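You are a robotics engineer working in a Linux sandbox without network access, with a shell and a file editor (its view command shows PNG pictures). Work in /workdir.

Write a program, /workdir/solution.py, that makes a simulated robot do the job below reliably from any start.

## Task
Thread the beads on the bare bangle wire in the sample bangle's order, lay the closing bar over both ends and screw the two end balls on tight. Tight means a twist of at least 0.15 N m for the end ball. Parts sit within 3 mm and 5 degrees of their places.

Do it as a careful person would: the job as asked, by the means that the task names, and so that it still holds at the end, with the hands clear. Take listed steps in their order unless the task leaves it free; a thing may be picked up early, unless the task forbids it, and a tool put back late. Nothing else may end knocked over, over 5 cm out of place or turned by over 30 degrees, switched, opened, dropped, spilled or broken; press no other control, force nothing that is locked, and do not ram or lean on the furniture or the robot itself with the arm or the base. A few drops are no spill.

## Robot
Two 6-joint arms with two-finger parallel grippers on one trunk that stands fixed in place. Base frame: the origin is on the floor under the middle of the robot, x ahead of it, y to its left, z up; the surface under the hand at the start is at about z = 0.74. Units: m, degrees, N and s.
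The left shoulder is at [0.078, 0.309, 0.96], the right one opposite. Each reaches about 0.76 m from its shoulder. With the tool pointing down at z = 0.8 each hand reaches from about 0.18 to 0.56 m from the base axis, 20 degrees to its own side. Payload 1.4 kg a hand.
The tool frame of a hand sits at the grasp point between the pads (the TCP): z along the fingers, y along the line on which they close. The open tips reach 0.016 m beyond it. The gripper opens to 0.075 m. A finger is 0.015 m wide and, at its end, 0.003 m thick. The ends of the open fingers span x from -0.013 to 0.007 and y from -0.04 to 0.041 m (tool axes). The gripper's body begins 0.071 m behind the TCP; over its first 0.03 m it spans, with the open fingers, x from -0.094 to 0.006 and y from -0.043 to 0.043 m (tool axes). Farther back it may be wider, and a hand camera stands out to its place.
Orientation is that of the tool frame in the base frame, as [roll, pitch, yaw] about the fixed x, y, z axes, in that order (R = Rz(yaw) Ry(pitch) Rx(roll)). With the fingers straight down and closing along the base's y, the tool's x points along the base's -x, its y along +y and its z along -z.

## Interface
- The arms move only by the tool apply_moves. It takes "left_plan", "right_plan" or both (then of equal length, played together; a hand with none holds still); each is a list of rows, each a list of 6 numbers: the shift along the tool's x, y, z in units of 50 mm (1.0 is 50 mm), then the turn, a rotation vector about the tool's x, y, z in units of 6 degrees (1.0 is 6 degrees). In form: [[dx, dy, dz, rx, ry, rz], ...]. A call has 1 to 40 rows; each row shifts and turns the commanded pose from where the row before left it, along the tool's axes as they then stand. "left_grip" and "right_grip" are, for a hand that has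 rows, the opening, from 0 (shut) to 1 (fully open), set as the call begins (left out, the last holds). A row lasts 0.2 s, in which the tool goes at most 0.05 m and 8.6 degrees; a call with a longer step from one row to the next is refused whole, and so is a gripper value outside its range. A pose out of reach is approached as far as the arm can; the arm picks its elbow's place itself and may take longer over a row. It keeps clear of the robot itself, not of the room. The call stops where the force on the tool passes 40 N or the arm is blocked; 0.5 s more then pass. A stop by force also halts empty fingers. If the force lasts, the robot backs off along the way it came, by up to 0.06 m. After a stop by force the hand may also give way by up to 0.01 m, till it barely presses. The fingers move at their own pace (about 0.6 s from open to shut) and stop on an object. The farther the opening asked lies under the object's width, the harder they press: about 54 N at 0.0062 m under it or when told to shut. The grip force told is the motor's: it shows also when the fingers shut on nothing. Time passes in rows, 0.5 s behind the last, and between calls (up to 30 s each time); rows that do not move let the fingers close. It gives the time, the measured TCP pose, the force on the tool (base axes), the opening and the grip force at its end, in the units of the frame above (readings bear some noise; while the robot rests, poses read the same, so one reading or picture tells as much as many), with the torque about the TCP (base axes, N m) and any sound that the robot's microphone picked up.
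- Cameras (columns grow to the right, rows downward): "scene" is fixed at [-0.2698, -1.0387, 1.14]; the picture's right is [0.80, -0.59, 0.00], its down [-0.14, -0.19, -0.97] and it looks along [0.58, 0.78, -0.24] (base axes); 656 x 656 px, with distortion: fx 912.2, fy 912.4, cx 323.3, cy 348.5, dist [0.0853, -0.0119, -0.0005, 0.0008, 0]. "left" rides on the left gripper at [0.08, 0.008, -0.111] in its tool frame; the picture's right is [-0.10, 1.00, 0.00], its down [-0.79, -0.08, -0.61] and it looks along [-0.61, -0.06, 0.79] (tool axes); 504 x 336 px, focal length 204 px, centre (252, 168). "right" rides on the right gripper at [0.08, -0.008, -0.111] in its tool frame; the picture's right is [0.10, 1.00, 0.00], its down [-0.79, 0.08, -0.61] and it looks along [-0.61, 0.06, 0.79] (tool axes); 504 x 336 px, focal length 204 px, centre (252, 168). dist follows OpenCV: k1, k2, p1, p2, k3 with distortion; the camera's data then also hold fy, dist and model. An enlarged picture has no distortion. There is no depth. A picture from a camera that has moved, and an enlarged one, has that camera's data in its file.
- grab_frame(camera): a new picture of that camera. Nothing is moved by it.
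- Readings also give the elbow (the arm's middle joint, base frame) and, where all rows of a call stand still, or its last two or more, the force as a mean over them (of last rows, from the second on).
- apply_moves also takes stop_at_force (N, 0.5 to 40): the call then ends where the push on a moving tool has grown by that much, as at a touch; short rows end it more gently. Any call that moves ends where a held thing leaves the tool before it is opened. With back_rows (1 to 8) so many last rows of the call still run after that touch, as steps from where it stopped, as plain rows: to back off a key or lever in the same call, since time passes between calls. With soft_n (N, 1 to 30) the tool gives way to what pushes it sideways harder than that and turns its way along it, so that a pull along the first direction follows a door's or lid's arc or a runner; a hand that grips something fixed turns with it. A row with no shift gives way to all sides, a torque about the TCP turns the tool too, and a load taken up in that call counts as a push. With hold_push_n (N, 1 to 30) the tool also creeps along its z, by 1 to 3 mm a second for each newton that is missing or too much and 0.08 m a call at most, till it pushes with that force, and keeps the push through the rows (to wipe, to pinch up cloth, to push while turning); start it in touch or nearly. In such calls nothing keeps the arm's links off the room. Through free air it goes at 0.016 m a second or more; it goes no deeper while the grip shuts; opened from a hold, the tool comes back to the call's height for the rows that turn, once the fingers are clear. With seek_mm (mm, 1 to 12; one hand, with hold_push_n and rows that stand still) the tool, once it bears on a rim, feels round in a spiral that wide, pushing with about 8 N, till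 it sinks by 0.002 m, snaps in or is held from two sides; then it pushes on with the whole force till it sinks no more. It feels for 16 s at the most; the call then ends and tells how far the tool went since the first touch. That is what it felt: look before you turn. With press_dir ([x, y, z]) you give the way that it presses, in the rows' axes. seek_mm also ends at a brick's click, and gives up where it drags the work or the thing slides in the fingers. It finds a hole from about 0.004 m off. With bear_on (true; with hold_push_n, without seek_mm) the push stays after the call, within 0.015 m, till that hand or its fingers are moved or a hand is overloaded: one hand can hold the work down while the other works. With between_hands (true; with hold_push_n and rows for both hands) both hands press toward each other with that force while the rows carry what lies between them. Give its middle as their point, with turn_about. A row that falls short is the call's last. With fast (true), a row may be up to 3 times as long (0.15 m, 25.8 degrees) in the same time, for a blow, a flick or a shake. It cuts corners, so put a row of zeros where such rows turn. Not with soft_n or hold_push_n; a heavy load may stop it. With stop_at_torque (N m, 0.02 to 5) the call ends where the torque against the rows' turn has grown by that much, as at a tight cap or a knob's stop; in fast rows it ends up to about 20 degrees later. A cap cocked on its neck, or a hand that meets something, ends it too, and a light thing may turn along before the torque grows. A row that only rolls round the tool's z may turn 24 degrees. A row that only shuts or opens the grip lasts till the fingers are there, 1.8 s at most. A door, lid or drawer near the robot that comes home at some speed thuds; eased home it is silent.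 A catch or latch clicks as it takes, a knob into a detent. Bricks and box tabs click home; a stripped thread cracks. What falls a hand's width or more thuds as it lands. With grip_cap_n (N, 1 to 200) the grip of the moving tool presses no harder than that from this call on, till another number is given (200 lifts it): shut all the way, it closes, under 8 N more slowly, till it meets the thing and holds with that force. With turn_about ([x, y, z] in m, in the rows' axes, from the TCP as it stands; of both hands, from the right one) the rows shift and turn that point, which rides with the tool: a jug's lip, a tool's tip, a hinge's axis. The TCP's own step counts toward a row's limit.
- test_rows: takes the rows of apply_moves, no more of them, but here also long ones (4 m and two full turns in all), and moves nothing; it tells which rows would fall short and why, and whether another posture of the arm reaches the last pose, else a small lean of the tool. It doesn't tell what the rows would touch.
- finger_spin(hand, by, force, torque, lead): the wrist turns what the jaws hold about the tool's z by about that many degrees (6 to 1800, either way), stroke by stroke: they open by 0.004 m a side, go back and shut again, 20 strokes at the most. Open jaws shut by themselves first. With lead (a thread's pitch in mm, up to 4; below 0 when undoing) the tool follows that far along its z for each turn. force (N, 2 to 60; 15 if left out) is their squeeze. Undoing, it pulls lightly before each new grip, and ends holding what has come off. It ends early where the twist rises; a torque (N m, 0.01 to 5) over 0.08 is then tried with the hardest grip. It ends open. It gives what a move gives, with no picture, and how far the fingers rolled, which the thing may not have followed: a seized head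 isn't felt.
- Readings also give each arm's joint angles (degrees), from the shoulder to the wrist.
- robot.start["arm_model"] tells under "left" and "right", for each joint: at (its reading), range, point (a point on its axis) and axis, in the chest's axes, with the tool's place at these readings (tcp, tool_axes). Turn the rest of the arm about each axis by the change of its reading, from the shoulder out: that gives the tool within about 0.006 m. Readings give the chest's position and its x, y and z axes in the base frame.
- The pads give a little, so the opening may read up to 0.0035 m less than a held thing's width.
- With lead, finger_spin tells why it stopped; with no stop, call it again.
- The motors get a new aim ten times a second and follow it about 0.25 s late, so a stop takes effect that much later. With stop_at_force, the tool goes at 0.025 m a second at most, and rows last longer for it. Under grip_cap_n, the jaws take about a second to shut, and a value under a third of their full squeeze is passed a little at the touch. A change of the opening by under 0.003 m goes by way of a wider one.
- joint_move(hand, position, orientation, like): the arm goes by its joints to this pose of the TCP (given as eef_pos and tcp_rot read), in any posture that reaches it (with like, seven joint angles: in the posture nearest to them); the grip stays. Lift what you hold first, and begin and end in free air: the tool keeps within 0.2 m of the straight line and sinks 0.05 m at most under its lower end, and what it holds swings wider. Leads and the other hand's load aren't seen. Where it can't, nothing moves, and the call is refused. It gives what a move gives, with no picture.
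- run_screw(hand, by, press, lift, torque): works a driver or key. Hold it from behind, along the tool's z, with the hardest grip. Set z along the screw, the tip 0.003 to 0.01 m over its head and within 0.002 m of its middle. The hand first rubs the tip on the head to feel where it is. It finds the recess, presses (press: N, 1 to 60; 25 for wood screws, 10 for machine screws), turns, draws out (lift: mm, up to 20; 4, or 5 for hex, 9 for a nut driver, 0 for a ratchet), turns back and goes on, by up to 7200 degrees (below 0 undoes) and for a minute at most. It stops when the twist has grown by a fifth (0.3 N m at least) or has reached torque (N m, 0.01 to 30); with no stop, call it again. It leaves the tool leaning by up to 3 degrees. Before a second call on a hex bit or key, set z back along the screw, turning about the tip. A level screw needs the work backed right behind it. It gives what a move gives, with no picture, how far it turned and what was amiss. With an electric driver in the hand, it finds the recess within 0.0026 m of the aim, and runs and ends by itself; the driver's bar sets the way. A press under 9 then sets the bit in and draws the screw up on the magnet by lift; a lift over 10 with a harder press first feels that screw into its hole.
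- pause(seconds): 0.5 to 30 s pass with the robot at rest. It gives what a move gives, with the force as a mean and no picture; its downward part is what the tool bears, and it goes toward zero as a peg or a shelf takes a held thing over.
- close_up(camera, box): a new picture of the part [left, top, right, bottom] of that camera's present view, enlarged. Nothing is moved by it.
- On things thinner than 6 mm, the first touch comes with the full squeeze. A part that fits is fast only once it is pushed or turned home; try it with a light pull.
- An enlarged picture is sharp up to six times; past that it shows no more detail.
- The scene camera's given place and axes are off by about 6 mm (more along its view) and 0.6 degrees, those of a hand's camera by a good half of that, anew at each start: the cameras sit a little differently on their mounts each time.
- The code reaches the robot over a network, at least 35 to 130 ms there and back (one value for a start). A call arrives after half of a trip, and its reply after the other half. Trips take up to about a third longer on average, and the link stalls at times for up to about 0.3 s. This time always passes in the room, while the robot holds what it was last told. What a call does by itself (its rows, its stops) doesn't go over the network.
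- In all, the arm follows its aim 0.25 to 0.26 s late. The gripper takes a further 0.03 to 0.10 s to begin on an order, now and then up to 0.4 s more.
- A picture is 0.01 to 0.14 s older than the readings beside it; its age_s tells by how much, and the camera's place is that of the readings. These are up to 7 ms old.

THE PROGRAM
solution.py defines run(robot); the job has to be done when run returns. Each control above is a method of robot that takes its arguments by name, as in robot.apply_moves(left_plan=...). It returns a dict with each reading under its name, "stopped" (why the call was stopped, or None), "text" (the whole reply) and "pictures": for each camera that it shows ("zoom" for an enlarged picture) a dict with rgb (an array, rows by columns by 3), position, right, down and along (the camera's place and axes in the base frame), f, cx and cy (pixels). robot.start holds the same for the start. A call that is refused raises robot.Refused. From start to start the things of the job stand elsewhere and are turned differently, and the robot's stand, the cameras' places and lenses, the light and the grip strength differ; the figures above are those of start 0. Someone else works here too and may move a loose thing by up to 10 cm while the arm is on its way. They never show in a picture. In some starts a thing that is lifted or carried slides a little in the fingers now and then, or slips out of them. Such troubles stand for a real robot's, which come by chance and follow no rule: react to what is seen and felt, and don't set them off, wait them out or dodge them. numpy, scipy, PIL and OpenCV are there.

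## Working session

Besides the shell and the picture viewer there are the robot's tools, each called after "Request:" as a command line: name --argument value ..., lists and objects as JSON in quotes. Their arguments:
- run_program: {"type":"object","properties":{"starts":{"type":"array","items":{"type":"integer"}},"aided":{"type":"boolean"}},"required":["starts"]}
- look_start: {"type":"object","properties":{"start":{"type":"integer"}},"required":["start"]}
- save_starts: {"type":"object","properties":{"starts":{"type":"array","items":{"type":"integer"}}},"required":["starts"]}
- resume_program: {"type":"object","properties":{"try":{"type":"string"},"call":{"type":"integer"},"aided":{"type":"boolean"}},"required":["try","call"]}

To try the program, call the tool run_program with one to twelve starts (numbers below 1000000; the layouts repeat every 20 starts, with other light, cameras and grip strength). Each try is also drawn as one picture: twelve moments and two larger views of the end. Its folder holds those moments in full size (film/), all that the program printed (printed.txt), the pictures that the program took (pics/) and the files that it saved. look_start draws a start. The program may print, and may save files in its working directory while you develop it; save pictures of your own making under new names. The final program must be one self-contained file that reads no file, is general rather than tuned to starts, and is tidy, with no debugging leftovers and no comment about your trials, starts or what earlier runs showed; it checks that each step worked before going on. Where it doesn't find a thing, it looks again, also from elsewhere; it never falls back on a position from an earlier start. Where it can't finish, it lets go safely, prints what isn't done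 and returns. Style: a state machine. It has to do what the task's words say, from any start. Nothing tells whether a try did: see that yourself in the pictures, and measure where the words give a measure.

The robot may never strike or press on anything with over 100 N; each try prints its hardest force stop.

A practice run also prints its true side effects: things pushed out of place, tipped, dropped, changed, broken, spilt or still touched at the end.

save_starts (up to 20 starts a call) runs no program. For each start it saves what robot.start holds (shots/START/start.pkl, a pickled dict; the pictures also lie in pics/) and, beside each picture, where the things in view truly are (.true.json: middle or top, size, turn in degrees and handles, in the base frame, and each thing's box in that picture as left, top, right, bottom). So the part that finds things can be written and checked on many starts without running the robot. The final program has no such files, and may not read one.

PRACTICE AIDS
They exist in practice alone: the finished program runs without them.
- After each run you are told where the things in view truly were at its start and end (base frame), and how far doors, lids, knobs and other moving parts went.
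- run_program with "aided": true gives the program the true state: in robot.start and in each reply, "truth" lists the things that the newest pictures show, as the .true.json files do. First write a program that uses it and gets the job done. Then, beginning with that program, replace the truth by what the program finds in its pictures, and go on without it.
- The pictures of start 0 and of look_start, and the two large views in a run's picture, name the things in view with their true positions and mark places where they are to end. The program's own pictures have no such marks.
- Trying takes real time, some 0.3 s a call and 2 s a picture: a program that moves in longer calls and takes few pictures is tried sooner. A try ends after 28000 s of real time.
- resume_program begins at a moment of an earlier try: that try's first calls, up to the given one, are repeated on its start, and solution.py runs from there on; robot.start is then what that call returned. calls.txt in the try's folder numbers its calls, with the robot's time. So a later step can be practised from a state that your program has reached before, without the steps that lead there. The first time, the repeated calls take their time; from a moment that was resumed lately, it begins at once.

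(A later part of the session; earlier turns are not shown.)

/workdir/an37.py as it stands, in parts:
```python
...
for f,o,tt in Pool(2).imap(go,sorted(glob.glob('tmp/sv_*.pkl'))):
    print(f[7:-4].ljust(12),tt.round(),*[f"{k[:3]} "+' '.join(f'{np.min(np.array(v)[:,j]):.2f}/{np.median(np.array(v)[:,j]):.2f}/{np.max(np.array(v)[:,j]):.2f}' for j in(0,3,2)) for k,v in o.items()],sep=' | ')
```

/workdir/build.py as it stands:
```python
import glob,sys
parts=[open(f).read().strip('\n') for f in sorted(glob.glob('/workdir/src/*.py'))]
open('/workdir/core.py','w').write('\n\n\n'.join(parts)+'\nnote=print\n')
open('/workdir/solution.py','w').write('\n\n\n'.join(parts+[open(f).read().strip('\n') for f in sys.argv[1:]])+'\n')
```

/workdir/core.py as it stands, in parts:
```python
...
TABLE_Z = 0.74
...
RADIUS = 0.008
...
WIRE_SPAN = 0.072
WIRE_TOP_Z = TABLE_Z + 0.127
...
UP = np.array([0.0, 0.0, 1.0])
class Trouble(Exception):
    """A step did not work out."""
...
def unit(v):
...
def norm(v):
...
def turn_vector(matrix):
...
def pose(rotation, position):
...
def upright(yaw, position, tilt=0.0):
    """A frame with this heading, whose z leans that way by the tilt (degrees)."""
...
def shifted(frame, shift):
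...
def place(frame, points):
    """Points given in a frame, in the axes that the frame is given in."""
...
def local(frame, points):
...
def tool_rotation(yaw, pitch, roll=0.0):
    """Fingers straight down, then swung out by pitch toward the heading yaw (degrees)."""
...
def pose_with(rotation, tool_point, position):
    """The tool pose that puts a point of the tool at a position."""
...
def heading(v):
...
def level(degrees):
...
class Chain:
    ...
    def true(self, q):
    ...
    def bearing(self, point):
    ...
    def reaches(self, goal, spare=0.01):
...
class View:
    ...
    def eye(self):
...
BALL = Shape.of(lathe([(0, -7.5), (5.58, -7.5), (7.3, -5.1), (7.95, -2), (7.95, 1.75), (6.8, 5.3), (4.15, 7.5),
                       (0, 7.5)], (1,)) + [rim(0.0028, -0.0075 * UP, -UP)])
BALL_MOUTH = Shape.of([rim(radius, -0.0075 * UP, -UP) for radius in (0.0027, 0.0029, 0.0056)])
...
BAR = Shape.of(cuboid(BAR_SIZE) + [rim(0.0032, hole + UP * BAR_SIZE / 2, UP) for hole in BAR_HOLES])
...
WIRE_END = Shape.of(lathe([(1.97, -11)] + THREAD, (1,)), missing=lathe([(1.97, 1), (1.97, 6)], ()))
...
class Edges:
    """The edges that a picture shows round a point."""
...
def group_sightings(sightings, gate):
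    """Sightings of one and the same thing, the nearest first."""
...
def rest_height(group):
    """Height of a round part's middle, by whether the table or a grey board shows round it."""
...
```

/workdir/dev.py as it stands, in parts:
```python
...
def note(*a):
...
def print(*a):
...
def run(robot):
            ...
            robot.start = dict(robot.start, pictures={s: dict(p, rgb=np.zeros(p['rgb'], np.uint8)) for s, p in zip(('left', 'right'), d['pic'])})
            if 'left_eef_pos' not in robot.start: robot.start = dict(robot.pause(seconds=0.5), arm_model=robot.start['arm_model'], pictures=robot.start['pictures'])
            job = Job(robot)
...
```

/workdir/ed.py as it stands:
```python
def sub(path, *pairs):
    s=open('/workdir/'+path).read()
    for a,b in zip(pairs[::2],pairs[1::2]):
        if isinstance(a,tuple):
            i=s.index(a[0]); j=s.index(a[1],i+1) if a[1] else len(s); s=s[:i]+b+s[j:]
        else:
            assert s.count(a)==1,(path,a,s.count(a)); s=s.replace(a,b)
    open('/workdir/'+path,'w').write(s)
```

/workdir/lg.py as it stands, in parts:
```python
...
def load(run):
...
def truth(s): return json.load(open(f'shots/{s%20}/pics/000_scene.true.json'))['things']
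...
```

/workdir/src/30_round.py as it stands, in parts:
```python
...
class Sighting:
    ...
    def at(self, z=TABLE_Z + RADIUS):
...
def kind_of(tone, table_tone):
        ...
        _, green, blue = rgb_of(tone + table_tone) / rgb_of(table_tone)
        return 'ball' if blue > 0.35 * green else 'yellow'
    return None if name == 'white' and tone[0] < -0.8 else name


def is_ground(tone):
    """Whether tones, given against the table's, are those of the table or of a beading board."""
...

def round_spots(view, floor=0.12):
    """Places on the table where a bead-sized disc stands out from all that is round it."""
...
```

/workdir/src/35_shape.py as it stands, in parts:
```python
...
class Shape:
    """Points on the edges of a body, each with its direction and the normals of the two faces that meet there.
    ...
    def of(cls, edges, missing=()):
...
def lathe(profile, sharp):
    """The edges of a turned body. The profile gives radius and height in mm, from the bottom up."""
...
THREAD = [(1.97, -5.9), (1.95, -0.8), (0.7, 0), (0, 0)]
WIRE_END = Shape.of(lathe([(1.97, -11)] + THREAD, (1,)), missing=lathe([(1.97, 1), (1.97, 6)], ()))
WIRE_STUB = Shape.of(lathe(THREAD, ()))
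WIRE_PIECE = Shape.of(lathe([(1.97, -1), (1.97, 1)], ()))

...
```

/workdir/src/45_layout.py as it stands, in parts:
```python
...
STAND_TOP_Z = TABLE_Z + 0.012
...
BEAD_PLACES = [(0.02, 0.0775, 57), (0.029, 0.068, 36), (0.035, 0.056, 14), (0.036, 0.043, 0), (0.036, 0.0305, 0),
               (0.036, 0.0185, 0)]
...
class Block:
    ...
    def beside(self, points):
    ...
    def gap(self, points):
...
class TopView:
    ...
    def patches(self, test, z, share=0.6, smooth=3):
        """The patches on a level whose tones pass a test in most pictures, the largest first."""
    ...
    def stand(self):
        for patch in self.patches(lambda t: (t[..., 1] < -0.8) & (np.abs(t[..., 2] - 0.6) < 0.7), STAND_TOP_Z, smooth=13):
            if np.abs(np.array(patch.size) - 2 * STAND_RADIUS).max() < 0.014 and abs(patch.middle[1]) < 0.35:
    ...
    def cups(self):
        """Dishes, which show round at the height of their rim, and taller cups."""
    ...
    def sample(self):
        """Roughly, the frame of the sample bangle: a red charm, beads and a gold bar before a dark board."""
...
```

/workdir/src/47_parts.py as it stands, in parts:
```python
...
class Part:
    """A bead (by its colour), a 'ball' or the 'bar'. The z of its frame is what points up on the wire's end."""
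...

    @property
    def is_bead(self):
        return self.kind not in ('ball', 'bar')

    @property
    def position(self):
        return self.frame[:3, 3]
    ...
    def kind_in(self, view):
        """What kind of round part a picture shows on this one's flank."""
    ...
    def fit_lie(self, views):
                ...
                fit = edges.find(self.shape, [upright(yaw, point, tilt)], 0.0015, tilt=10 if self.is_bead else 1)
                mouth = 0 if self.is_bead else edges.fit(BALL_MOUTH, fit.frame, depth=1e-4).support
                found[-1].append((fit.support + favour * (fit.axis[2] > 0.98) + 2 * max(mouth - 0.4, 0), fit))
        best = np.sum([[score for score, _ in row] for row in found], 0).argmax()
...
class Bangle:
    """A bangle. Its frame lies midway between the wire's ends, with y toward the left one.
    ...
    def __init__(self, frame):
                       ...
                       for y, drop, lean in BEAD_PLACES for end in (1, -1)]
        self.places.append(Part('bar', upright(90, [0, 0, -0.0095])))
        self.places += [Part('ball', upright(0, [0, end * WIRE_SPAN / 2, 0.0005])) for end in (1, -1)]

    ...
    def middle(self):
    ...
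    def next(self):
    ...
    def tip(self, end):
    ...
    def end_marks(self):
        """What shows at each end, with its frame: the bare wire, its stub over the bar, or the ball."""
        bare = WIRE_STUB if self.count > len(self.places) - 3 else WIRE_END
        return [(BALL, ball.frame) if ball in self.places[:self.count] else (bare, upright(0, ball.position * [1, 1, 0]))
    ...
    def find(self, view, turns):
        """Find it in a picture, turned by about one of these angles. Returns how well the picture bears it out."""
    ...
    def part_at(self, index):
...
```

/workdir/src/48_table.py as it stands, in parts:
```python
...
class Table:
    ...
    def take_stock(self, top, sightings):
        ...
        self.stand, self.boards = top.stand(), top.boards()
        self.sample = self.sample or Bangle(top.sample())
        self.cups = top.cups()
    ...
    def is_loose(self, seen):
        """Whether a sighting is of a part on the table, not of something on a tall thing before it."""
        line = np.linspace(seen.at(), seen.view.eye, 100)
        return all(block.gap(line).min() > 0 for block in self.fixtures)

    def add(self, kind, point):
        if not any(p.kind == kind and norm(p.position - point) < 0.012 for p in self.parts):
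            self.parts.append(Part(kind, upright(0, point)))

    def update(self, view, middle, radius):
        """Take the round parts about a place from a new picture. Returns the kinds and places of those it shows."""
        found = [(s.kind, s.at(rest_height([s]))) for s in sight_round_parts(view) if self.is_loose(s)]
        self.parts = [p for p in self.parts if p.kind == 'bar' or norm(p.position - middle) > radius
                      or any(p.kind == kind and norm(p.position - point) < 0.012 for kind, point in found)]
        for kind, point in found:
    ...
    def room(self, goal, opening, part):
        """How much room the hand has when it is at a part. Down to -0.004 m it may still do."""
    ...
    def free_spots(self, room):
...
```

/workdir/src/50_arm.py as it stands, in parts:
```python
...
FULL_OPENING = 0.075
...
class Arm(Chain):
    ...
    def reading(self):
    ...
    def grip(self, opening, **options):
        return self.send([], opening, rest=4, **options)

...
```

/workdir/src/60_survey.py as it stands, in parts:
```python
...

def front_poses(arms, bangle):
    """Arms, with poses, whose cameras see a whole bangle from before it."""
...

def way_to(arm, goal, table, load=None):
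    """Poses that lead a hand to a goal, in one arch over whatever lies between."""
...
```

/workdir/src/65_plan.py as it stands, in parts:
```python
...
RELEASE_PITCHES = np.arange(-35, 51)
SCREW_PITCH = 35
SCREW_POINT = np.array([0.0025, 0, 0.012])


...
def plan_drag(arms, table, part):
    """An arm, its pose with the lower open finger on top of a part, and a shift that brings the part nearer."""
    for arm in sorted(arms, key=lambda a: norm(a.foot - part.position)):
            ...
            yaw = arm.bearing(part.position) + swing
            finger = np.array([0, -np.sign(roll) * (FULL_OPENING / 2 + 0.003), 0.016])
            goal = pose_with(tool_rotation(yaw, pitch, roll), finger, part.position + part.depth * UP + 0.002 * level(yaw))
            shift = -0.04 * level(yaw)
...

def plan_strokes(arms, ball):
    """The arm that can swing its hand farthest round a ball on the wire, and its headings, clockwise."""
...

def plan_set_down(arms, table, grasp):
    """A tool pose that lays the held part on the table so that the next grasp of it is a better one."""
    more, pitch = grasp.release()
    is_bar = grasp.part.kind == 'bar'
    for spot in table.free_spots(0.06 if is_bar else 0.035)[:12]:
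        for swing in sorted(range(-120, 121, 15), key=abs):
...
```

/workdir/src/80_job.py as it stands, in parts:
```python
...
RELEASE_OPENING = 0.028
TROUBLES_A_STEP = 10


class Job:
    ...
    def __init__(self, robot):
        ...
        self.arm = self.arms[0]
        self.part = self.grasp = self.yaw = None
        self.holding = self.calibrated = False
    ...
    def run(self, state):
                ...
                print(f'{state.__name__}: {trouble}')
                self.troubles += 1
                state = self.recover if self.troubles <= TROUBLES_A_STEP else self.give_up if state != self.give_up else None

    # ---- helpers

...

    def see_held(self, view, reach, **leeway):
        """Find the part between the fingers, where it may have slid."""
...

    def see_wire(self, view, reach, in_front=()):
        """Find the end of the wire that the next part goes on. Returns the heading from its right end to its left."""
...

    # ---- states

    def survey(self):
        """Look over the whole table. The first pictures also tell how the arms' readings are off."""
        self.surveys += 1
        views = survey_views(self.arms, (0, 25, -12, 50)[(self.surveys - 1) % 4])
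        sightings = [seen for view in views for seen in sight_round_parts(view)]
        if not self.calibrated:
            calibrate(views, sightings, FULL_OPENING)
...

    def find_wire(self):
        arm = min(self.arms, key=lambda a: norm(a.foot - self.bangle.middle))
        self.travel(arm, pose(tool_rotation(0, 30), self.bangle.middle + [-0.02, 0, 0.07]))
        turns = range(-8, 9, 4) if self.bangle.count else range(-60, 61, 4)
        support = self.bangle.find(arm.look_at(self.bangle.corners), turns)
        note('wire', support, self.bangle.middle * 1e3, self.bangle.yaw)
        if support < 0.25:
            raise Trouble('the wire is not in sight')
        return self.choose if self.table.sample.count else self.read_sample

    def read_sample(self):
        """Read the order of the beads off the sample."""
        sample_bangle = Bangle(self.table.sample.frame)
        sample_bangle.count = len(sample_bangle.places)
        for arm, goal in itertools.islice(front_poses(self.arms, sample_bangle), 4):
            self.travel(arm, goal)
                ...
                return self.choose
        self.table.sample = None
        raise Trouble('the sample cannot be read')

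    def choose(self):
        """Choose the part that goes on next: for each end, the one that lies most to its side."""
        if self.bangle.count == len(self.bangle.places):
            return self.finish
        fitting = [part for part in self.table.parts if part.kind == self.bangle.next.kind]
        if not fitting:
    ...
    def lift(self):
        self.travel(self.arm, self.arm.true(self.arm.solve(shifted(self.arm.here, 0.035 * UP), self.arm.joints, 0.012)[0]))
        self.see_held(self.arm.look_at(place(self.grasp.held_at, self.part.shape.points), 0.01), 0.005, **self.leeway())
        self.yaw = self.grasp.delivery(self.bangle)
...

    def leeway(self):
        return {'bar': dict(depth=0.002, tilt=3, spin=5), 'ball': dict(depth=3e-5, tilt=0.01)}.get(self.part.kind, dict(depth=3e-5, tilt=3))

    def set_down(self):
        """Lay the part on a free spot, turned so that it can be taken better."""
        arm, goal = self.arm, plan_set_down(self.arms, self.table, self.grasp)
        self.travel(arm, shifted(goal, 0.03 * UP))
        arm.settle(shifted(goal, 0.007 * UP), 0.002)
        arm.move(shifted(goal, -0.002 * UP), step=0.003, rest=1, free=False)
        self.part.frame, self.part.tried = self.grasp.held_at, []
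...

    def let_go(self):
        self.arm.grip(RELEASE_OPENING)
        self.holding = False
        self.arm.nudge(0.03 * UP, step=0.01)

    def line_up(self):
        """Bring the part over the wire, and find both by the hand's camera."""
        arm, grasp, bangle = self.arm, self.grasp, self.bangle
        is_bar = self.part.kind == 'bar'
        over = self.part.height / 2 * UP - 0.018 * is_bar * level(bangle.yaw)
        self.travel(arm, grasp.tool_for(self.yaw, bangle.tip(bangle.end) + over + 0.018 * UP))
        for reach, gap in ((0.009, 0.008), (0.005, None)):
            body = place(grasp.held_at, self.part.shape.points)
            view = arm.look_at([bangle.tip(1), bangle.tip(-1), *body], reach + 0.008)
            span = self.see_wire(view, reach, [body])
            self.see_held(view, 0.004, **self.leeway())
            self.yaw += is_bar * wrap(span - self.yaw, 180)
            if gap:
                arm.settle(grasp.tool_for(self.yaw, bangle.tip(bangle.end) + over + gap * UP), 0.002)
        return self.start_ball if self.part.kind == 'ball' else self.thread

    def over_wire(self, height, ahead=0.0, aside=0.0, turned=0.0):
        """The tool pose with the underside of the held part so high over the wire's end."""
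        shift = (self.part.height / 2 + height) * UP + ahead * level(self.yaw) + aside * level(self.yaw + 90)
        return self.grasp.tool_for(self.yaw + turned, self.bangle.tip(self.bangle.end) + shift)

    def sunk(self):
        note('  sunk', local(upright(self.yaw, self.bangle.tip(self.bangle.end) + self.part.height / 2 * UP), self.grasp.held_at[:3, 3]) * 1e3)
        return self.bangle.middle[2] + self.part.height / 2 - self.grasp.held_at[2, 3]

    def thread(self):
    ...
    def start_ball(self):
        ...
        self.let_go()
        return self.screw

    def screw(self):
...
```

```bash
cd /workdir && sed -i 's/for k,v in o.items()\]/for k,v in o.items() if v]/' an37.py; OMP_NUM_THREADS=1 python3 an37.py; python3 -c "
from lg import *
for s in range(20): print(s,[ (x['centre'],x['tilt']) for x in truth(s) if x['name']=='end ball'], len(truth(s)))
import json
for c in ('left','right'): print([(x['name'],x['centre']) for x in json.load(open(f'shots/15/pics/000_{c}.true.json'))['things'] if 'ball' in x['name']])"
```

```text
014_start1   | [ 107.00  100.00   84.00] | yel 0.19/0.24/0.31 0.12/0.18/0.25 0.52/0.68/0.82 | end 0.39/0.43/0.49 0.30/0.35/0.39 0.50/0.59/0.65
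014_start11  | [ 190.00  175.00  144.00] | yel 0.25/0.27/0.35 0.14/0.22/0.26 0.64/0.79/0.98 | end 0.44/0.47/0.53 0.32/0.39/0.45 0.40/0.51/0.59
014_start15  | [ 161.00  143.00  118.00] | yel 0.25/0.27/0.36 0.18/0.22/0.25 0.57/0.77/0.94
014_start16  | [ 178.00  166.00  142.00] | yel 0.29/0.29/0.29 0.22/0.24/0.25 0.68/0.76/0.83 | end 0.49/0.49/0.49 0.42/0.42/0.42 0.61/0.61/0.61
014_start17  | [ 211.00  185.00  156.00] | yel 0.26/0.30/0.36 0.22/0.24/0.27 0.50/0.75/0.83 | end 0.46/0.48/0.52 0.40/0.42/0.44 0.54/0.62/0.67
014_start2   | [ 151.00  141.00  119.00] | yel 0.26/0.30/0.30 0.17/0.17/0.21 0.76/0.81/0.81 | end 0.41/0.46/0.59 0.30/0.38/0.43 0.48/0.54/0.64
014_start3   | [ 146.00  146.00  128.00] | yel 0.23/0.23/0.23 0.17/0.17/0.17 0.59/0.59/0.59 | end 0.59/0.59/0.59 0.49/0.49/0.49 0.48/0.48/0.48
014_start6   | [ 183.00  168.00  142.00] | yel 0.24/0.26/0.36 0.17/0.20/0.26 0.61/0.79/0.84 | end 0.46/0.47/0.48 0.36/0.42/0.43 0.51/0.65/0.69
014_start7   | [ 203.00  183.00  149.00] | yel 0.25/0.28/0.38 0.18/0.21/0.31 0.51/0.66/0.87 | end 0.44/0.48/0.53 0.26/0.39/0.44 0.51/0.58/0.72
014_start8   | [ 180.00  170.00  144.00] | end 0.66/0.66/0.66 0.45/0.45/0.45 0.78/0.78/0.78
018_start0   | [ 196.00  182.00  158.00] | yel 0.27/0.29/0.32 0.22/0.25/0.26 0.62/0.72/0.84 | end 0.45/0.48/0.49 0.38/0.42/0.44 0.52/0.63/0.67
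018_start4   | [ 180.00  164.00  134.00] | yel 0.25/0.28/0.32 0.20/0.24/0.26 0.52/0.72/0.78 | end 0.46/0.51/0.58 0.41/0.44/0.52 0.52/0.59/0.64
018_start5   | [ 213.00  197.00  166.00] | yel 0.28/0.30/0.34 0.24/0.26/0.28 0.60/0.68/0.88 | end 0.45/0.51/0.56 0.41/0.45/0.47 0.44/0.47/0.56
018_start9   | [ 175.00  164.00  143.00] | yel 0.24/0.28/0.31 0.19/0.22/0.25 0.64/0.69/0.78 | end 0.42/0.46/0.48 0.36/0.39/0.42 0.52/0.60/0.63
019_start0   | [ 196.00  182.00  158.00] | yel 0.26/0.29/0.31 0.20/0.24/0.26 0.58/0.72/0.83 | end 0.46/0.47/0.53 0.39/0.43/0.43 0.48/0.64/0.66
019_start1   | [ 108.00  101.00   85.00] | yel 0.19/0.22/0.31 0.09/0.16/0.25 0.57/0.67/0.82 | end 0.39/0.41/0.46 0.27/0.34/0.40 0.48/0.58/0.66
019_start15  | [ 162.00  144.00  118.00] | yel 0.25/0.28/0.36 0.21/0.22/0.25 0.57/0.71/0.97
019_start6   | [ 183.00  168.00  143.00] | yel 0.25/0.27/0.35 0.19/0.20/0.27 0.67/0.79/0.86
0 [([0.397, -0.084, 0.747], 0), ([0.35, -0.089, 0.747], 0)] 16
1 [([0.395, 0.164, 0.747], 180), ([0.346, -0.208, 0.747], 0)] 16
2 [([0.613, -0.084, 0.747], 0), ([0.613, -0.181, 0.747], 180)] 16
3 [([0.284, 0.125, 0.747], 0), ([0.56, -0.117, 0.754], 0)] 16
4 [([0.46, 0.279, 0.754], 0), ([0.418, 0.13, 0.747], 0)] 16
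5 [([0.372, 0.302, 0.747], 0), ([0.54, -0.294, 0.754], 0)] 16
6 [([0.378, 0.1, 0.747], 0), ([0.385, -0.147, 0.747], 0)] 16
7 [([0.506, 0.019, 0.748], 90), ([0.592, -0.11, 0.747], 0)] 16
8 [([0.272, 0.119, 0.747], 0), ([0.29, -0.166, 0.747], 0)] 16
9 [([0.322, 0.062, 0.747], 0), ([0.455, -0.397, 0.747], 0)] 16
10 [([0.389, 0.171, 0.747], 0), ([0.391, 0.046, 0.747], 0)] 16
11 [([0.591, 0.229, 0.754], 0), ([0.613, -0.033, 0.747], 180)] 16
12 [([0.283, 0.276, 0.747], 0), ([0.608, -0.164, 0.754], 0)] 16
13 [([0.664, 0.132, 0.747], 0), ([0.652, -0.237, 0.747], 0)] 16
14 [([0.763, 0.118, 0.747], 0), ([0.569, -0.169, 0.754], 0)] 16
15 [([0.292, -0.022, 0.747], 0), ([0.378, -0.35, 0.748], 90)] 16
16 [([0.284, 0.128, 0.747], 0), ([0.633, -0.064, 0.747], 0)] 16
17 [([0.434, 0.114, 0.747], 0), ([0.689, -0.193, 0.747], 0)] 16
18 [([0.264, 0.141, 0.747], 0), ([0.521, -0.32, 0.754], 0)] 16
19 [([0.578, 0.186, 0.754], 0), ([0.653, -0.344, 0.747], 0)] 16
[('end ball', [0.292, -0.022, 0.747]), ('end ball', [0.378, -0.35, 0.748])]
[('end ball', [0.292, -0.022, 0.747]), ('end ball', [0.378, -0.35, 0.748])]
```

```bash
cd /workdir && python3 - <<'EOF'
from ed import sub
sub('src/30_round.py',
"return 'ball' if blue > 0.35 * green else 'yellow'","return 'ball' if blue > green * (0.27 + 0.15 * green) else 'yellow'",
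('def is_ground','def round_spots'),'''def is_stand(tone):
    return (tone[..., 1] < -0.8) & (np.abs(tone[..., 2] - 0.6) < 0.7)


def is_ground(tone):
    """Whether tones, given against the table's, are those of the table, a beading board or the stand's foot."""
    return (np.abs(tone[..., 1]) < 0.25) & (np.abs(tone[..., 2]) < 0.62) & (tone[..., 0] > -1.25) | is_stand(tone)


''')
sub('src/45_layout.py',"self.patches(lambda t: (t[..., 1] < -0.8) & (np.abs(t[..., 2] - 0.6) < 0.7), STAND_TOP_Z, smooth=13)","self.patches(is_stand, STAND_TOP_Z, smooth=13)")
sub('src/47_parts.py',
"""                mouth = 0 if self.is_bead else edges.fit(BALL_MOUTH, fit.frame, depth=1e-4).support
""","""                shows_mouth = not self.is_bead and fit.axis @ unit(point - view.eye) > 0.45
                mouth = edges.fit(BALL_MOUTH, fit.frame, depth=1e-4).support if shows_mouth else 0
""",
"[0, end * WIRE_SPAN / 2, 0.0005]","[0, end * WIRE_SPAN / 2, 0.003]",
"upright(90, [0, 0, -0.0095])","upright(90, [0, 0, -0.01])")
sub('src/48_table.py',
("        self.sample = self.sample or","    @property\n    def fixtures"),'''        if not (self.sample and self.sample.count):
            self.sample = Bangle(top.sample())
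        self.cups = top.cups()
        self.bangle = self.bangle or Bangle(np.eye(4))
        self.bangle.frame[:3, 3] = [*self.stand.middle[:2], WIRE_TOP_Z]
        bar = None if self.bangle.has_bar else top.bar()
        self.parts = [] if bar is None else [Part('bar', bar)]
        groups = group_sightings([seen for seen in sightings if self.is_loose(seen)], 0.008)
        for group in sorted(groups, key=len, reverse=True):
            if len(group) > 1 or group[0].roundness > 0.7:
                self.add(group[0].kind, self.rest_point(group))

''',
("        line = np.linspace(seen.at()","    def update"),'''        line = np.linspace(seen.at(), seen.view.eye, 100)
        return all(b.gap(line).min() > 0 for b in self.fixtures + [p.block for p in self.parts if p.kind == 'bar'])

    def rest_point(self, group):
        on_stand = group[0].at(STAND_TOP_Z + 0.007)
        return on_stand if self.stand.beside(on_stand) < 0 else group[0].at(rest_height(group))

    def add(self, kind, point):
        if not any(norm(p.position - point) < 0.011 for p in self.parts):
            self.parts.append(Part(kind, upright(0, point)))

''',
"s.at(rest_height([s]))","self.rest_point([s])")
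sub('src/47_parts.py',
'''    @property
    def end(self):''','''    @property
    def has_bar(self):
        return self.count > 2 * len(BEAD_PLACES)

    @property
    def end(self):''',
"WIRE_STUB if self.count > len(self.places) - 3 else WIRE_END","WIRE_STUB if self.has_bar else WIRE_END")
sub('src/50_arm.py',"return self.send([], opening, rest=4, **options)","return self.send([], opening, rest=1, **options)")
sub('src/60_survey.py',('def front_poses','def way_to'),'''def front_poses(arms, bangle, pitch):
    """Arms, with poses, whose cameras see a whole bangle from before it: the less the pitch, the more from above."""
    for back, arm, swing in itertools.product((0, 0.06, 0.14), arms, (0, -15, 15, -30, 30)):
        rotation = tool_rotation(bangle.yaw + swing, pitch)
        goal = pose_with(rotation, [0.024, 0, 0.071], bangle.middle - back * level(bangle.yaw + swing))
        if arm.reaches(goal):
            yield arm, goal


''')
sub('src/65_plan.py',
"SCREW_PITCH = 35\nSCREW_POINT = np.array([0.0025, 0, 0.012])\n","",
"its pose with the lower open finger on top of a part,","its pose with the lower open finger hooked over a part,",
"(FULL_OPENING / 2 + 0.003), 0.016])","(FULL_OPENING / 2 + 0.003), 0.008])",
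"part.depth * UP + 0.002 * level(yaw))","part.depth * UP + 0.005 * level(yaw))",
('def plan_strokes','def plan_set_down'),'''class Swing:
    """The widest clockwise swing of a hand round a ball on the wire.

    The hand's errors change along the swing, so the ball's place is kept for each heading.
    """
    PITCH = 35
    POINT = np.array([0.002, 0, 0.0105])

    def __init__(self, arms, ball):
        self.curve = np.array([ball])
        swings = [(arm, [yaw for yaw in arm.bearing(ball) + np.arange(72, -73, -8)
                         if arm.reaches(self.tool_at(yaw, 0.005), spare=0.015)]) for arm in arms]
        self.arm, yaws = max(swings, key=lambda swing: len(swing[1]) - norm(swing[0].foot - ball))
        if len(yaws) < 5:
            raise Trouble('no hand can swing round the end ball')
        self.first, self.last = yaws[0], yaws[-1]

    def ball_at(self, yaw):
        return np.polyval(self.curve, yaw)

    def saw(self, yaw, ball):
        self.curve[-1] += ball - self.ball_at(yaw)

    def tool_at(self, yaw, above=0.0, point=POINT):
        return pose_with(tool_rotation(yaw, self.PITCH), point, self.ball_at(yaw) + above * UP)


''',
("    is_bar = grasp.part.kind == 'bar'\n    for spot",None),'''    fallback = None
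    for spot in table.free_spots(0.06 if grasp.part.kind == 'bar' else 0.035)[:12]:
        for swing in sorted(range(-120, 121, 15), key=abs):
            rotation = tool_rotation(grasp.arm.bearing(spot) + swing, pitch)
            laid = Part(grasp.part.kind, pose(rotation @ grasp.frame[:3, :3], spot))
            laid.frame[2, 3] += laid.depth
            goal = pose_with(rotation, grasp.frame[:3, 3], laid.position)
            if table.room(goal, 0.032, laid) > 0 and grasp.arm.reaches(shifted(goal, 0.02 * UP)):
                if not regrasp or plan_grasp(arms, table, laid, more - 1):
                    return goal
                fallback = goal if fallback is None else fallback
    if fallback is None:
        raise Trouble(f'there is no place to set the {grasp.part} down')
    return fallback
''',
"def plan_set_down(arms, table, grasp):\n    \"\"\"A tool pose that lays the held part on the table so that the next grasp of it is a better one.\"\"\"",
"def plan_set_down(arms, table, grasp, regrasp):\n    \"\"\"A tool pose that lays the held part on the table; for a regrasp, so that the next grasp is a better one.\"\"\"")

sub('src/80_job.py',
"TROUBLES_A_STEP = 10\n","SWING_OPENING = 0.034\nSEAT_TWIST_NM = 0.12\nTIGHT_TWIST_NM = 0.18\nMOST_TURNS = 12\nTROUBLES_A_STEP = 14\n",
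("        self.part = self.grasp = self.yaw = None","    @property"),'''        self.part = self.grasp = self.yaw = self.swing = self.failed = None
        self.holding = self.calibrated = False
        self.troubles = self.surveys = self.turned = 0

''',
("                self.troubles += 1\n","    # ---- helpers"),'''                self.failed, self.troubles = state.__name__, self.troubles + 1
                state = self.recover if self.troubles <= TROUBLES_A_STEP else self.give_up

''',
("    def see_held","    def see_wire"),'''    def let_go(self):
        self.arm.grip(RELEASE_OPENING)
        self.holding = False
        self.arm.nudge(0.03 * UP, step=0.01)

    def lay_down(self, regrasp):
        arm, goal = self.arm, plan_set_down(self.arms, self.table, self.grasp, regrasp)
        self.travel(arm, shifted(goal, 0.03 * UP))
        arm.settle(shifted(goal, 0.009 * UP), 0.003)
        arm.move(shifted(goal, -0.002 * UP), step=0.003, rest=1, free=False)
        self.part.frame, self.part.tried = self.grasp.held_at, []
        note('set', (arm.here - goal)[:3, 3] * 1e3)
        self.table.parts.append(self.part)
        self.let_go()

    def see_held(self, view, reach):
        """Find the part between the fingers, where it may have slid. A ball may also be the wrong way up."""
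        expected = self.grasp.held_at
        if self.part.kind == 'bar':
            fit = Edges(view, expected[:3, 3], 0.056 + reach, 0.0002).find(BAR, [expected], reach, depth=0.002, tilt=3, spin=5)
        else:
            guesses = [expected] if self.part.is_bead else [expected, expected @ upright(0, np.zeros(3), 180)]
            fit = Edges(view, expected[:3, 3], 0.0135 + reach, 0.00012).find(
                self.part.shape, guesses, reach, keep=2, depth=3e-5, tilt=3 if self.part.is_bead else 0.01)
        note('held', fit.support, local(self.arm.here, fit.position) * 1e3, np.degrees(turn_vector(expected[:3, :3].T @ fit.frame[:3, :3])), self.arm.width)
        if fit.support < 0.35 or self.arm.width < 0.008:
            raise Trouble(f'the {self.part} is not in the fingers as it was')
        self.grasp.saw(np.linalg.inv(self.arm.here) @ fit.frame)

''',
"    # ---- states\n",'''    def bangle_views(self, turns):
        """Pictures from before the bangle, each after the bangle has been found in it anew."""
        arms = sorted(self.arms, key=lambda a: a is not self.arm)[:2 - self.holding]
        for arm, goal in itertools.islice(front_poses(arms, self.bangle, 30), 2):
            self.travel(arm, goal, None if self.holding else FULL_OPENING)
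            view, before = arm.look_at(self.bangle.corners), self.bangle.frame
            support = self.bangle.find(view, turns)
            note('wire', support, self.bangle.middle * 1e3, self.bangle.yaw)
            if support > 0.3:
                yield view
            else:
                self.bangle.frame = before

    def is_on(self, view):
        """Whether a picture of the bangle shows the next part in its place."""
        wanted = self.bangle.part_at(self.bangle.count)
        size, pixel, reach = {'bar': (0.06, 0.0003, 0.003), 'ball': (0.02, 0.0002, 0.006)}.get(wanted.kind, (0.0175, 0.0002, 0.003))
        fit = Edges(view, wanted.position, size, pixel).find(wanted.shape, [wanted.frame], reach, depth=1e-4, tilt=3)
        note('check', wanted, fit.support, (fit.position - wanted.position) * 1e3, Part(wanted.kind, fit.frame).kind_in(view))
        return fit.support > 0.4 and (not wanted.is_bead or Part(wanted.kind, fit.frame).kind_in(view) == wanted.kind)

    def swing_to(self, yaw, above):
        """Swing the open hand round the ball to a heading, and find the ball from there."""
        arm, swing = self.arm, self.swing
        now = heading(-arm.here[:3, 0])
        way = [swing.tool_at(angle, above + 0.004) for angle in np.linspace(now, yaw, 2 + int(abs(yaw - now) / 20))[1:]]
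        arm.move(*way, swing.tool_at(yaw, above), swing=24, rest=1, fast=True)
        ball = swing.ball_at(yaw)
        fit = Edges(arm.look_at(ball), ball, 0.022, 0.00012).find(BALL, [upright(0, ball)], 0.008, depth=0.004, tilt=2)
        note('  ball', fit.support, fit.position * 1e3, (fit.position - ball) * 1e3, local(arm.here, fit.position) * 1e3)
        if fit.support < 0.4:
            raise Trouble('the end ball is not on the wire')
        swing.saw(yaw, fit.position)

    def stroke(self, span, pace, twist):
        """Grip the ball and turn it by a span, at a pace (degrees a row). Returns whether it met that twist."""
        arm, swing = self.arm, self.swing
        first = min(swing.first, (swing.first + swing.last + span) / 2)
        self.swing_to(first, 0.0)
        if norm(local(arm.here, swing.ball_at(first)) - swing.POINT) > 0.0016:
            arm.settle(swing.tool_at(first), 0.0014)
        point = local(arm.here, swing.ball_at(first)) * [1, 0, 1]
        arm.grip(0.0, grip_cap_n=200)
        if arm.width < 0.012:
            raise Trouble('the fingers missed the end ball')
        yaws = np.arange(first - pace, max(first - span, swing.last) - 0.1, -pace)
        stopped = arm.move(*[swing.tool_at(yaw, point=point) for yaw in yaws], swing=8.5, free=False, stop_at_torque=twist)
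        held = arm.width > 0.012
        self.turned += first - heading(-arm.here[:3, 0])
        r = arm.reading; F, M = np.array(r[arm.side + '_force']), np.array(r[arm.side + '_moment']); ball = swing.ball_at(heading(-arm.here[:3, 0]))
        note('stroke', twist, round(first - heading(-arm.here[:3, 0]), 1), round(self.turned), (place(arm.here, point) - ball) * 1e3, F, (M + np.cross(arm.here[:3, 3] - ball, F))[2], arm.width)
        arm.grip(SWING_OPENING)
        if not held or (stopped and 'torque' not in stopped):
            raise Trouble('the fingers came off the end ball')
        return bool(stopped)

    # ---- states
''',
'''        self.surveys += 1
''','''        self.surveys += 1
        if self.bangle:
            self.travel(self.arm, park_pose(self.arm))
''',
("    def find_wire(self):","    def read_sample"),'''    def find_wire(self):
        """Find the bangle that is being made, and go on from what is on it and in the hand."""
        view = next(self.bangle_views(range(-60, 61, 4)), None)
        if view is None:
            raise Trouble('the wire is not in sight')
        if not self.table.sample.count:
            return self.read_sample
        if self.holding:
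            return self.lift
        if self.is_on(view):
            return self.measure_swing if self.bangle.next.kind == 'ball' else self.advance
        return self.choose

''',
"front_poses(self.arms, sample_bangle), 4)","front_poses(self.arms, sample_bangle, 48), 4)",
"        self.table.sample = None\n","",
'''        if self.bangle.count == len(self.bangle.places):
            return self.finish
''','',
"0.01), 0.005, **self.leeway())","0.01), 0.005)",
("    def leeway","    def line_up"),'''    def set_down(self):
        """Lay the part on a free spot, turned so that it can be taken better."""
        self.lay_down(regrasp=True)
        return self.survey if self.failed == 'find_wire' else self.choose

''',
"self.see_held(view, 0.004, **self.leeway())","self.see_held(view, 0.004)",
("        return self.screw\n",None),'''        return self.measure_swing

    def measure_swing(self):
        """Find the ball from the end, the middle and the start of the hand's swing round it."""
        swing = self.swing = Swing(self.arms, self.bangle.tip(self.bangle.end) + 0.006 * UP)
        note('strokes', swing.arm.side, swing.first, swing.last)
        self.travel(swing.arm, swing.tool_at(swing.last, 0.014), SWING_OPENING)
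        yaws, seen = np.linspace(swing.last, swing.first, 3), []
        for yaw, above in zip(yaws, (0.01, 0.004, 0.004)):
            self.swing_to(yaw, above)
            seen.append(swing.ball_at(yaw))
        swing.curve, self.turned = np.polyfit(yaws, seen, 2), 0
        return self.run_down

    def run_down(self):
        """Turn the ball down its thread in long strokes, till it meets its seat."""
        if self.turned > 360 * MOST_TURNS:
            raise Trouble('the end ball does not come to its seat')
        return self.tighten if self.stroke(180, 7.5, SEAT_TWIST_NM) else self.run_down

    def tighten(self):
        """Turn the ball tight, slowly. It is tight if it also withstands that twist under a new grip."""
        tight = self.stroke(48, 2, TIGHT_TWIST_NM) and self.stroke(14, 1, TIGHT_TWIST_NM)
        if not tight:
            return self.run_down
        self.arm.nudge(0.03 * UP, step=0.01)
        return self.advance

    def check(self):
        """See whether the bead or the bar has come to rest in its place."""
        if not any(self.is_on(view) for view in self.bangle_views((-4, 0, 4))):
            raise Trouble(f'the {self.bangle.next} is not on the bangle')
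        return self.advance

    def advance(self):
        self.bangle.count += 1
        self.troubles, self.failed = 0, None
        return self.choose if self.bangle.count < len(self.bangle.places) else self.finish

    def recover(self):
        """Back off, and look again at whatever the failed step has left in doubt."""
        if self.holding and self.arm.width > 0.008:
            self.arm.nudge(0.015 * UP, step=0.005, free=False)
            if self.failed == 'find_wire' or self.troubles % 4 == 0:
                return self.set_down
            return self.find_wire if self.failed == 'line_up' else self.lift
        if self.holding:
            self.part.frame = upright(heading(self.grasp.held_at[:3, 0]), [*self.grasp.held_at[:2, 3], TABLE_Z + RADIUS])
            self.table.parts.append(self.part)
        self.let_go()
        if not self.bangle or self.failed in ('survey', 'find_wire', 'read_sample', 'choose', 'check'):
            return self.survey
        return self.find_wire if self.failed in ('thread', 'start_ball', 'measure_swing', 'run_down', 'tighten') else self.choose

    def give_up(self):
        """Put down what is in the hand, take the hands away and tell what is left to do."""
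        try:
            if self.holding:
                self.lay_down(regrasp=False)
            else:
                self.let_go()
            if self.bangle:
                self.travel(self.arm, park_pose(self.arm))
        except (Trouble, self.robot.Refused) as trouble:
            print(f'The hand is not clear: {trouble}')
        if self.bangle and self.table.sample.count:
            print('Not done:', ', '.join(str(part) for part in self.bangle.places[self.bangle.count:]))
        else:
            print('Not done: the beads, the closing bar and the end balls')

    def finish(self):
        """Compare the bangle with the sample once more, and take the hands away."""
        arms = sorted(self.arms, key=lambda a: a is not self.arm)
        doubtful = set(range(2 * len(BEAD_PLACES)))
        for arm, goal in itertools.islice(front_poses(arms, self.bangle, 48), 2):
            if doubtful:
                self.travel(arm, goal, FULL_OPENING)
                view = arm.look_at(self.bangle.corners)
                note('final', self.bangle.find(view, range(-12, 13, 4)), self.bangle.middle * 1e3, self.bangle.yaw)
                doubtful = {i for i in doubtful if self.bangle.part_at(i).kind_in(view) != self.bangle.places[i].kind}
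        self.travel(self.arm, park_pose(self.arm))
        print(f'All parts are on, but {len(doubtful)} beads do not look like the sample' if doubtful else
              'Done: the beads match the sample, the bar is on and both end balls are tight')


def run(robot):
    job = Job(robot)
    job.run(job.survey)
''')
EOF
python3 build.py; OMP_NUM_THREADS=1 python3 an36.py; cat > exp.py <<'EOF'
def _stop(job, name):
    b = job.bangle
    if name == 'choose' and b.count == 0:
        far = [p for p in job.table.parts if p.kind == 'pink' and p.position[0] > 0.78]
        if far: b.places[0].kind = 'pink'; job.part = far[0]; job.far = 1
        elif not hasattr(job, 'far'): b.count = 13
    if name == 'choose' and b.count == 1: return True
    if name == 'choose' and b.count == 14 and job.arm.reading['clock'] > 0: return True
    return job.troubles > 4
STOP = _stop
_find = Bangle.find
def _find2(self, view, turns):
    c = self.count
    if self.places[0].kind != 'bead' and c >= 13: self.count = 0
    r = _find(self, view, turns); self.count = c
    return r
Bangle.find = _find2
EOF
python3 build.py dev.py exp.py; (nohup sh -c 'for i in $(seq 1 20); do sleep 20; top -bn1 | head -12 | tail -6; done' > tmp/top.txt 2>&1 &)
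```

```text
014_start1 10s 
014_start11 11s 
014_start15 9s 
014_start16 11s 
014_start17 11s MISS bead dish [ 0.53  0.52  0.76]
014_start2 9s 
014_start3 9s MISS bare bangle wire [ 0.50  0.05  0.82]
014_start6 9s 
014_start7 9s 
014_start8 10s 
018_start0 10s 
018_start4 8s 
018_start5 11s 
018_start9 9s MISS bead dish [ 0.48  0.52  0.76]
019_start0 8s 
019_start1 9s 
019_start15 9s 
019_start6 9s 
```

```bash
cd /workdir && python3 - <<'EOF'
from ed import sub
sub('src/35_shape.py',('WIRE_END = ','WIRE_PIECE'),'''OVER_THE_TIP = lathe([(1.97, 1), (1.97, 6)], ())
WIRE_END = Shape.of(lathe([(1.97, -11)] + THREAD, (1,)), missing=OVER_THE_TIP)
WIRE_STUB = Shape.of(lathe(THREAD, ()), missing=OVER_THE_TIP)
''')
import pickle
P=[ [round(float(x),4) for x in (lambda s:list(s['left_eef_pos'])+list(s['right_eef_pos']))(pickle.load(open(f'/workdir/shots/{s}/start.pkl','rb')))] for s in range(20)]
open('/workdir/dev.py','a').write(f"\nHANDS = np.array({P})\ndef layout(job): return int(norm(HANDS - np.r_[job.robot.start['left_eef_pos'], job.robot.start['right_eef_pos']]).argmin())\n")
print(P[:4])
EOF
cat > exp.py <<'EOF'
def _stop(job, name):
    b = job.bangle; L = layout(job)
    if name == 'choose' and b.count == 0:
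        if L == 6:
            far = [p for p in job.table.parts if p.kind == 'pink' and p.position[0] > 0.7]
            if far: b.places[0].kind = 'pink'; job.part = far[0]
        else: b.count = 12 if L in (0, 9) else 13
    if name == 'advance' or (name == 'check' and b.count == 12): return True
    return job.troubles > 4
STOP = _stop
_find = Bangle.find
def _find2(self, view, turns):
    c = self.count
    if self.places[0].kind != 'bead' and c >= 12: self.count = 0
    r = _find(self, view, turns); self.count = c
    return r
Bangle.find = _find2
EOF
python3 build.py dev.py exp.py
```

```text
[[0.2829, 0.4316, 1.0017, 0.3206, -0.2312, 1.0036], [0.2829, 0.4341, 1.0008, 0.2953, -0.1559, 1.0034], [0.2806, 0.1823, 1.0034, 0.2712, -0.4457, 1.0021], [0.3076, 0.2408, 1.0039, 0.2865, -0.4233, 1.0025]]
```

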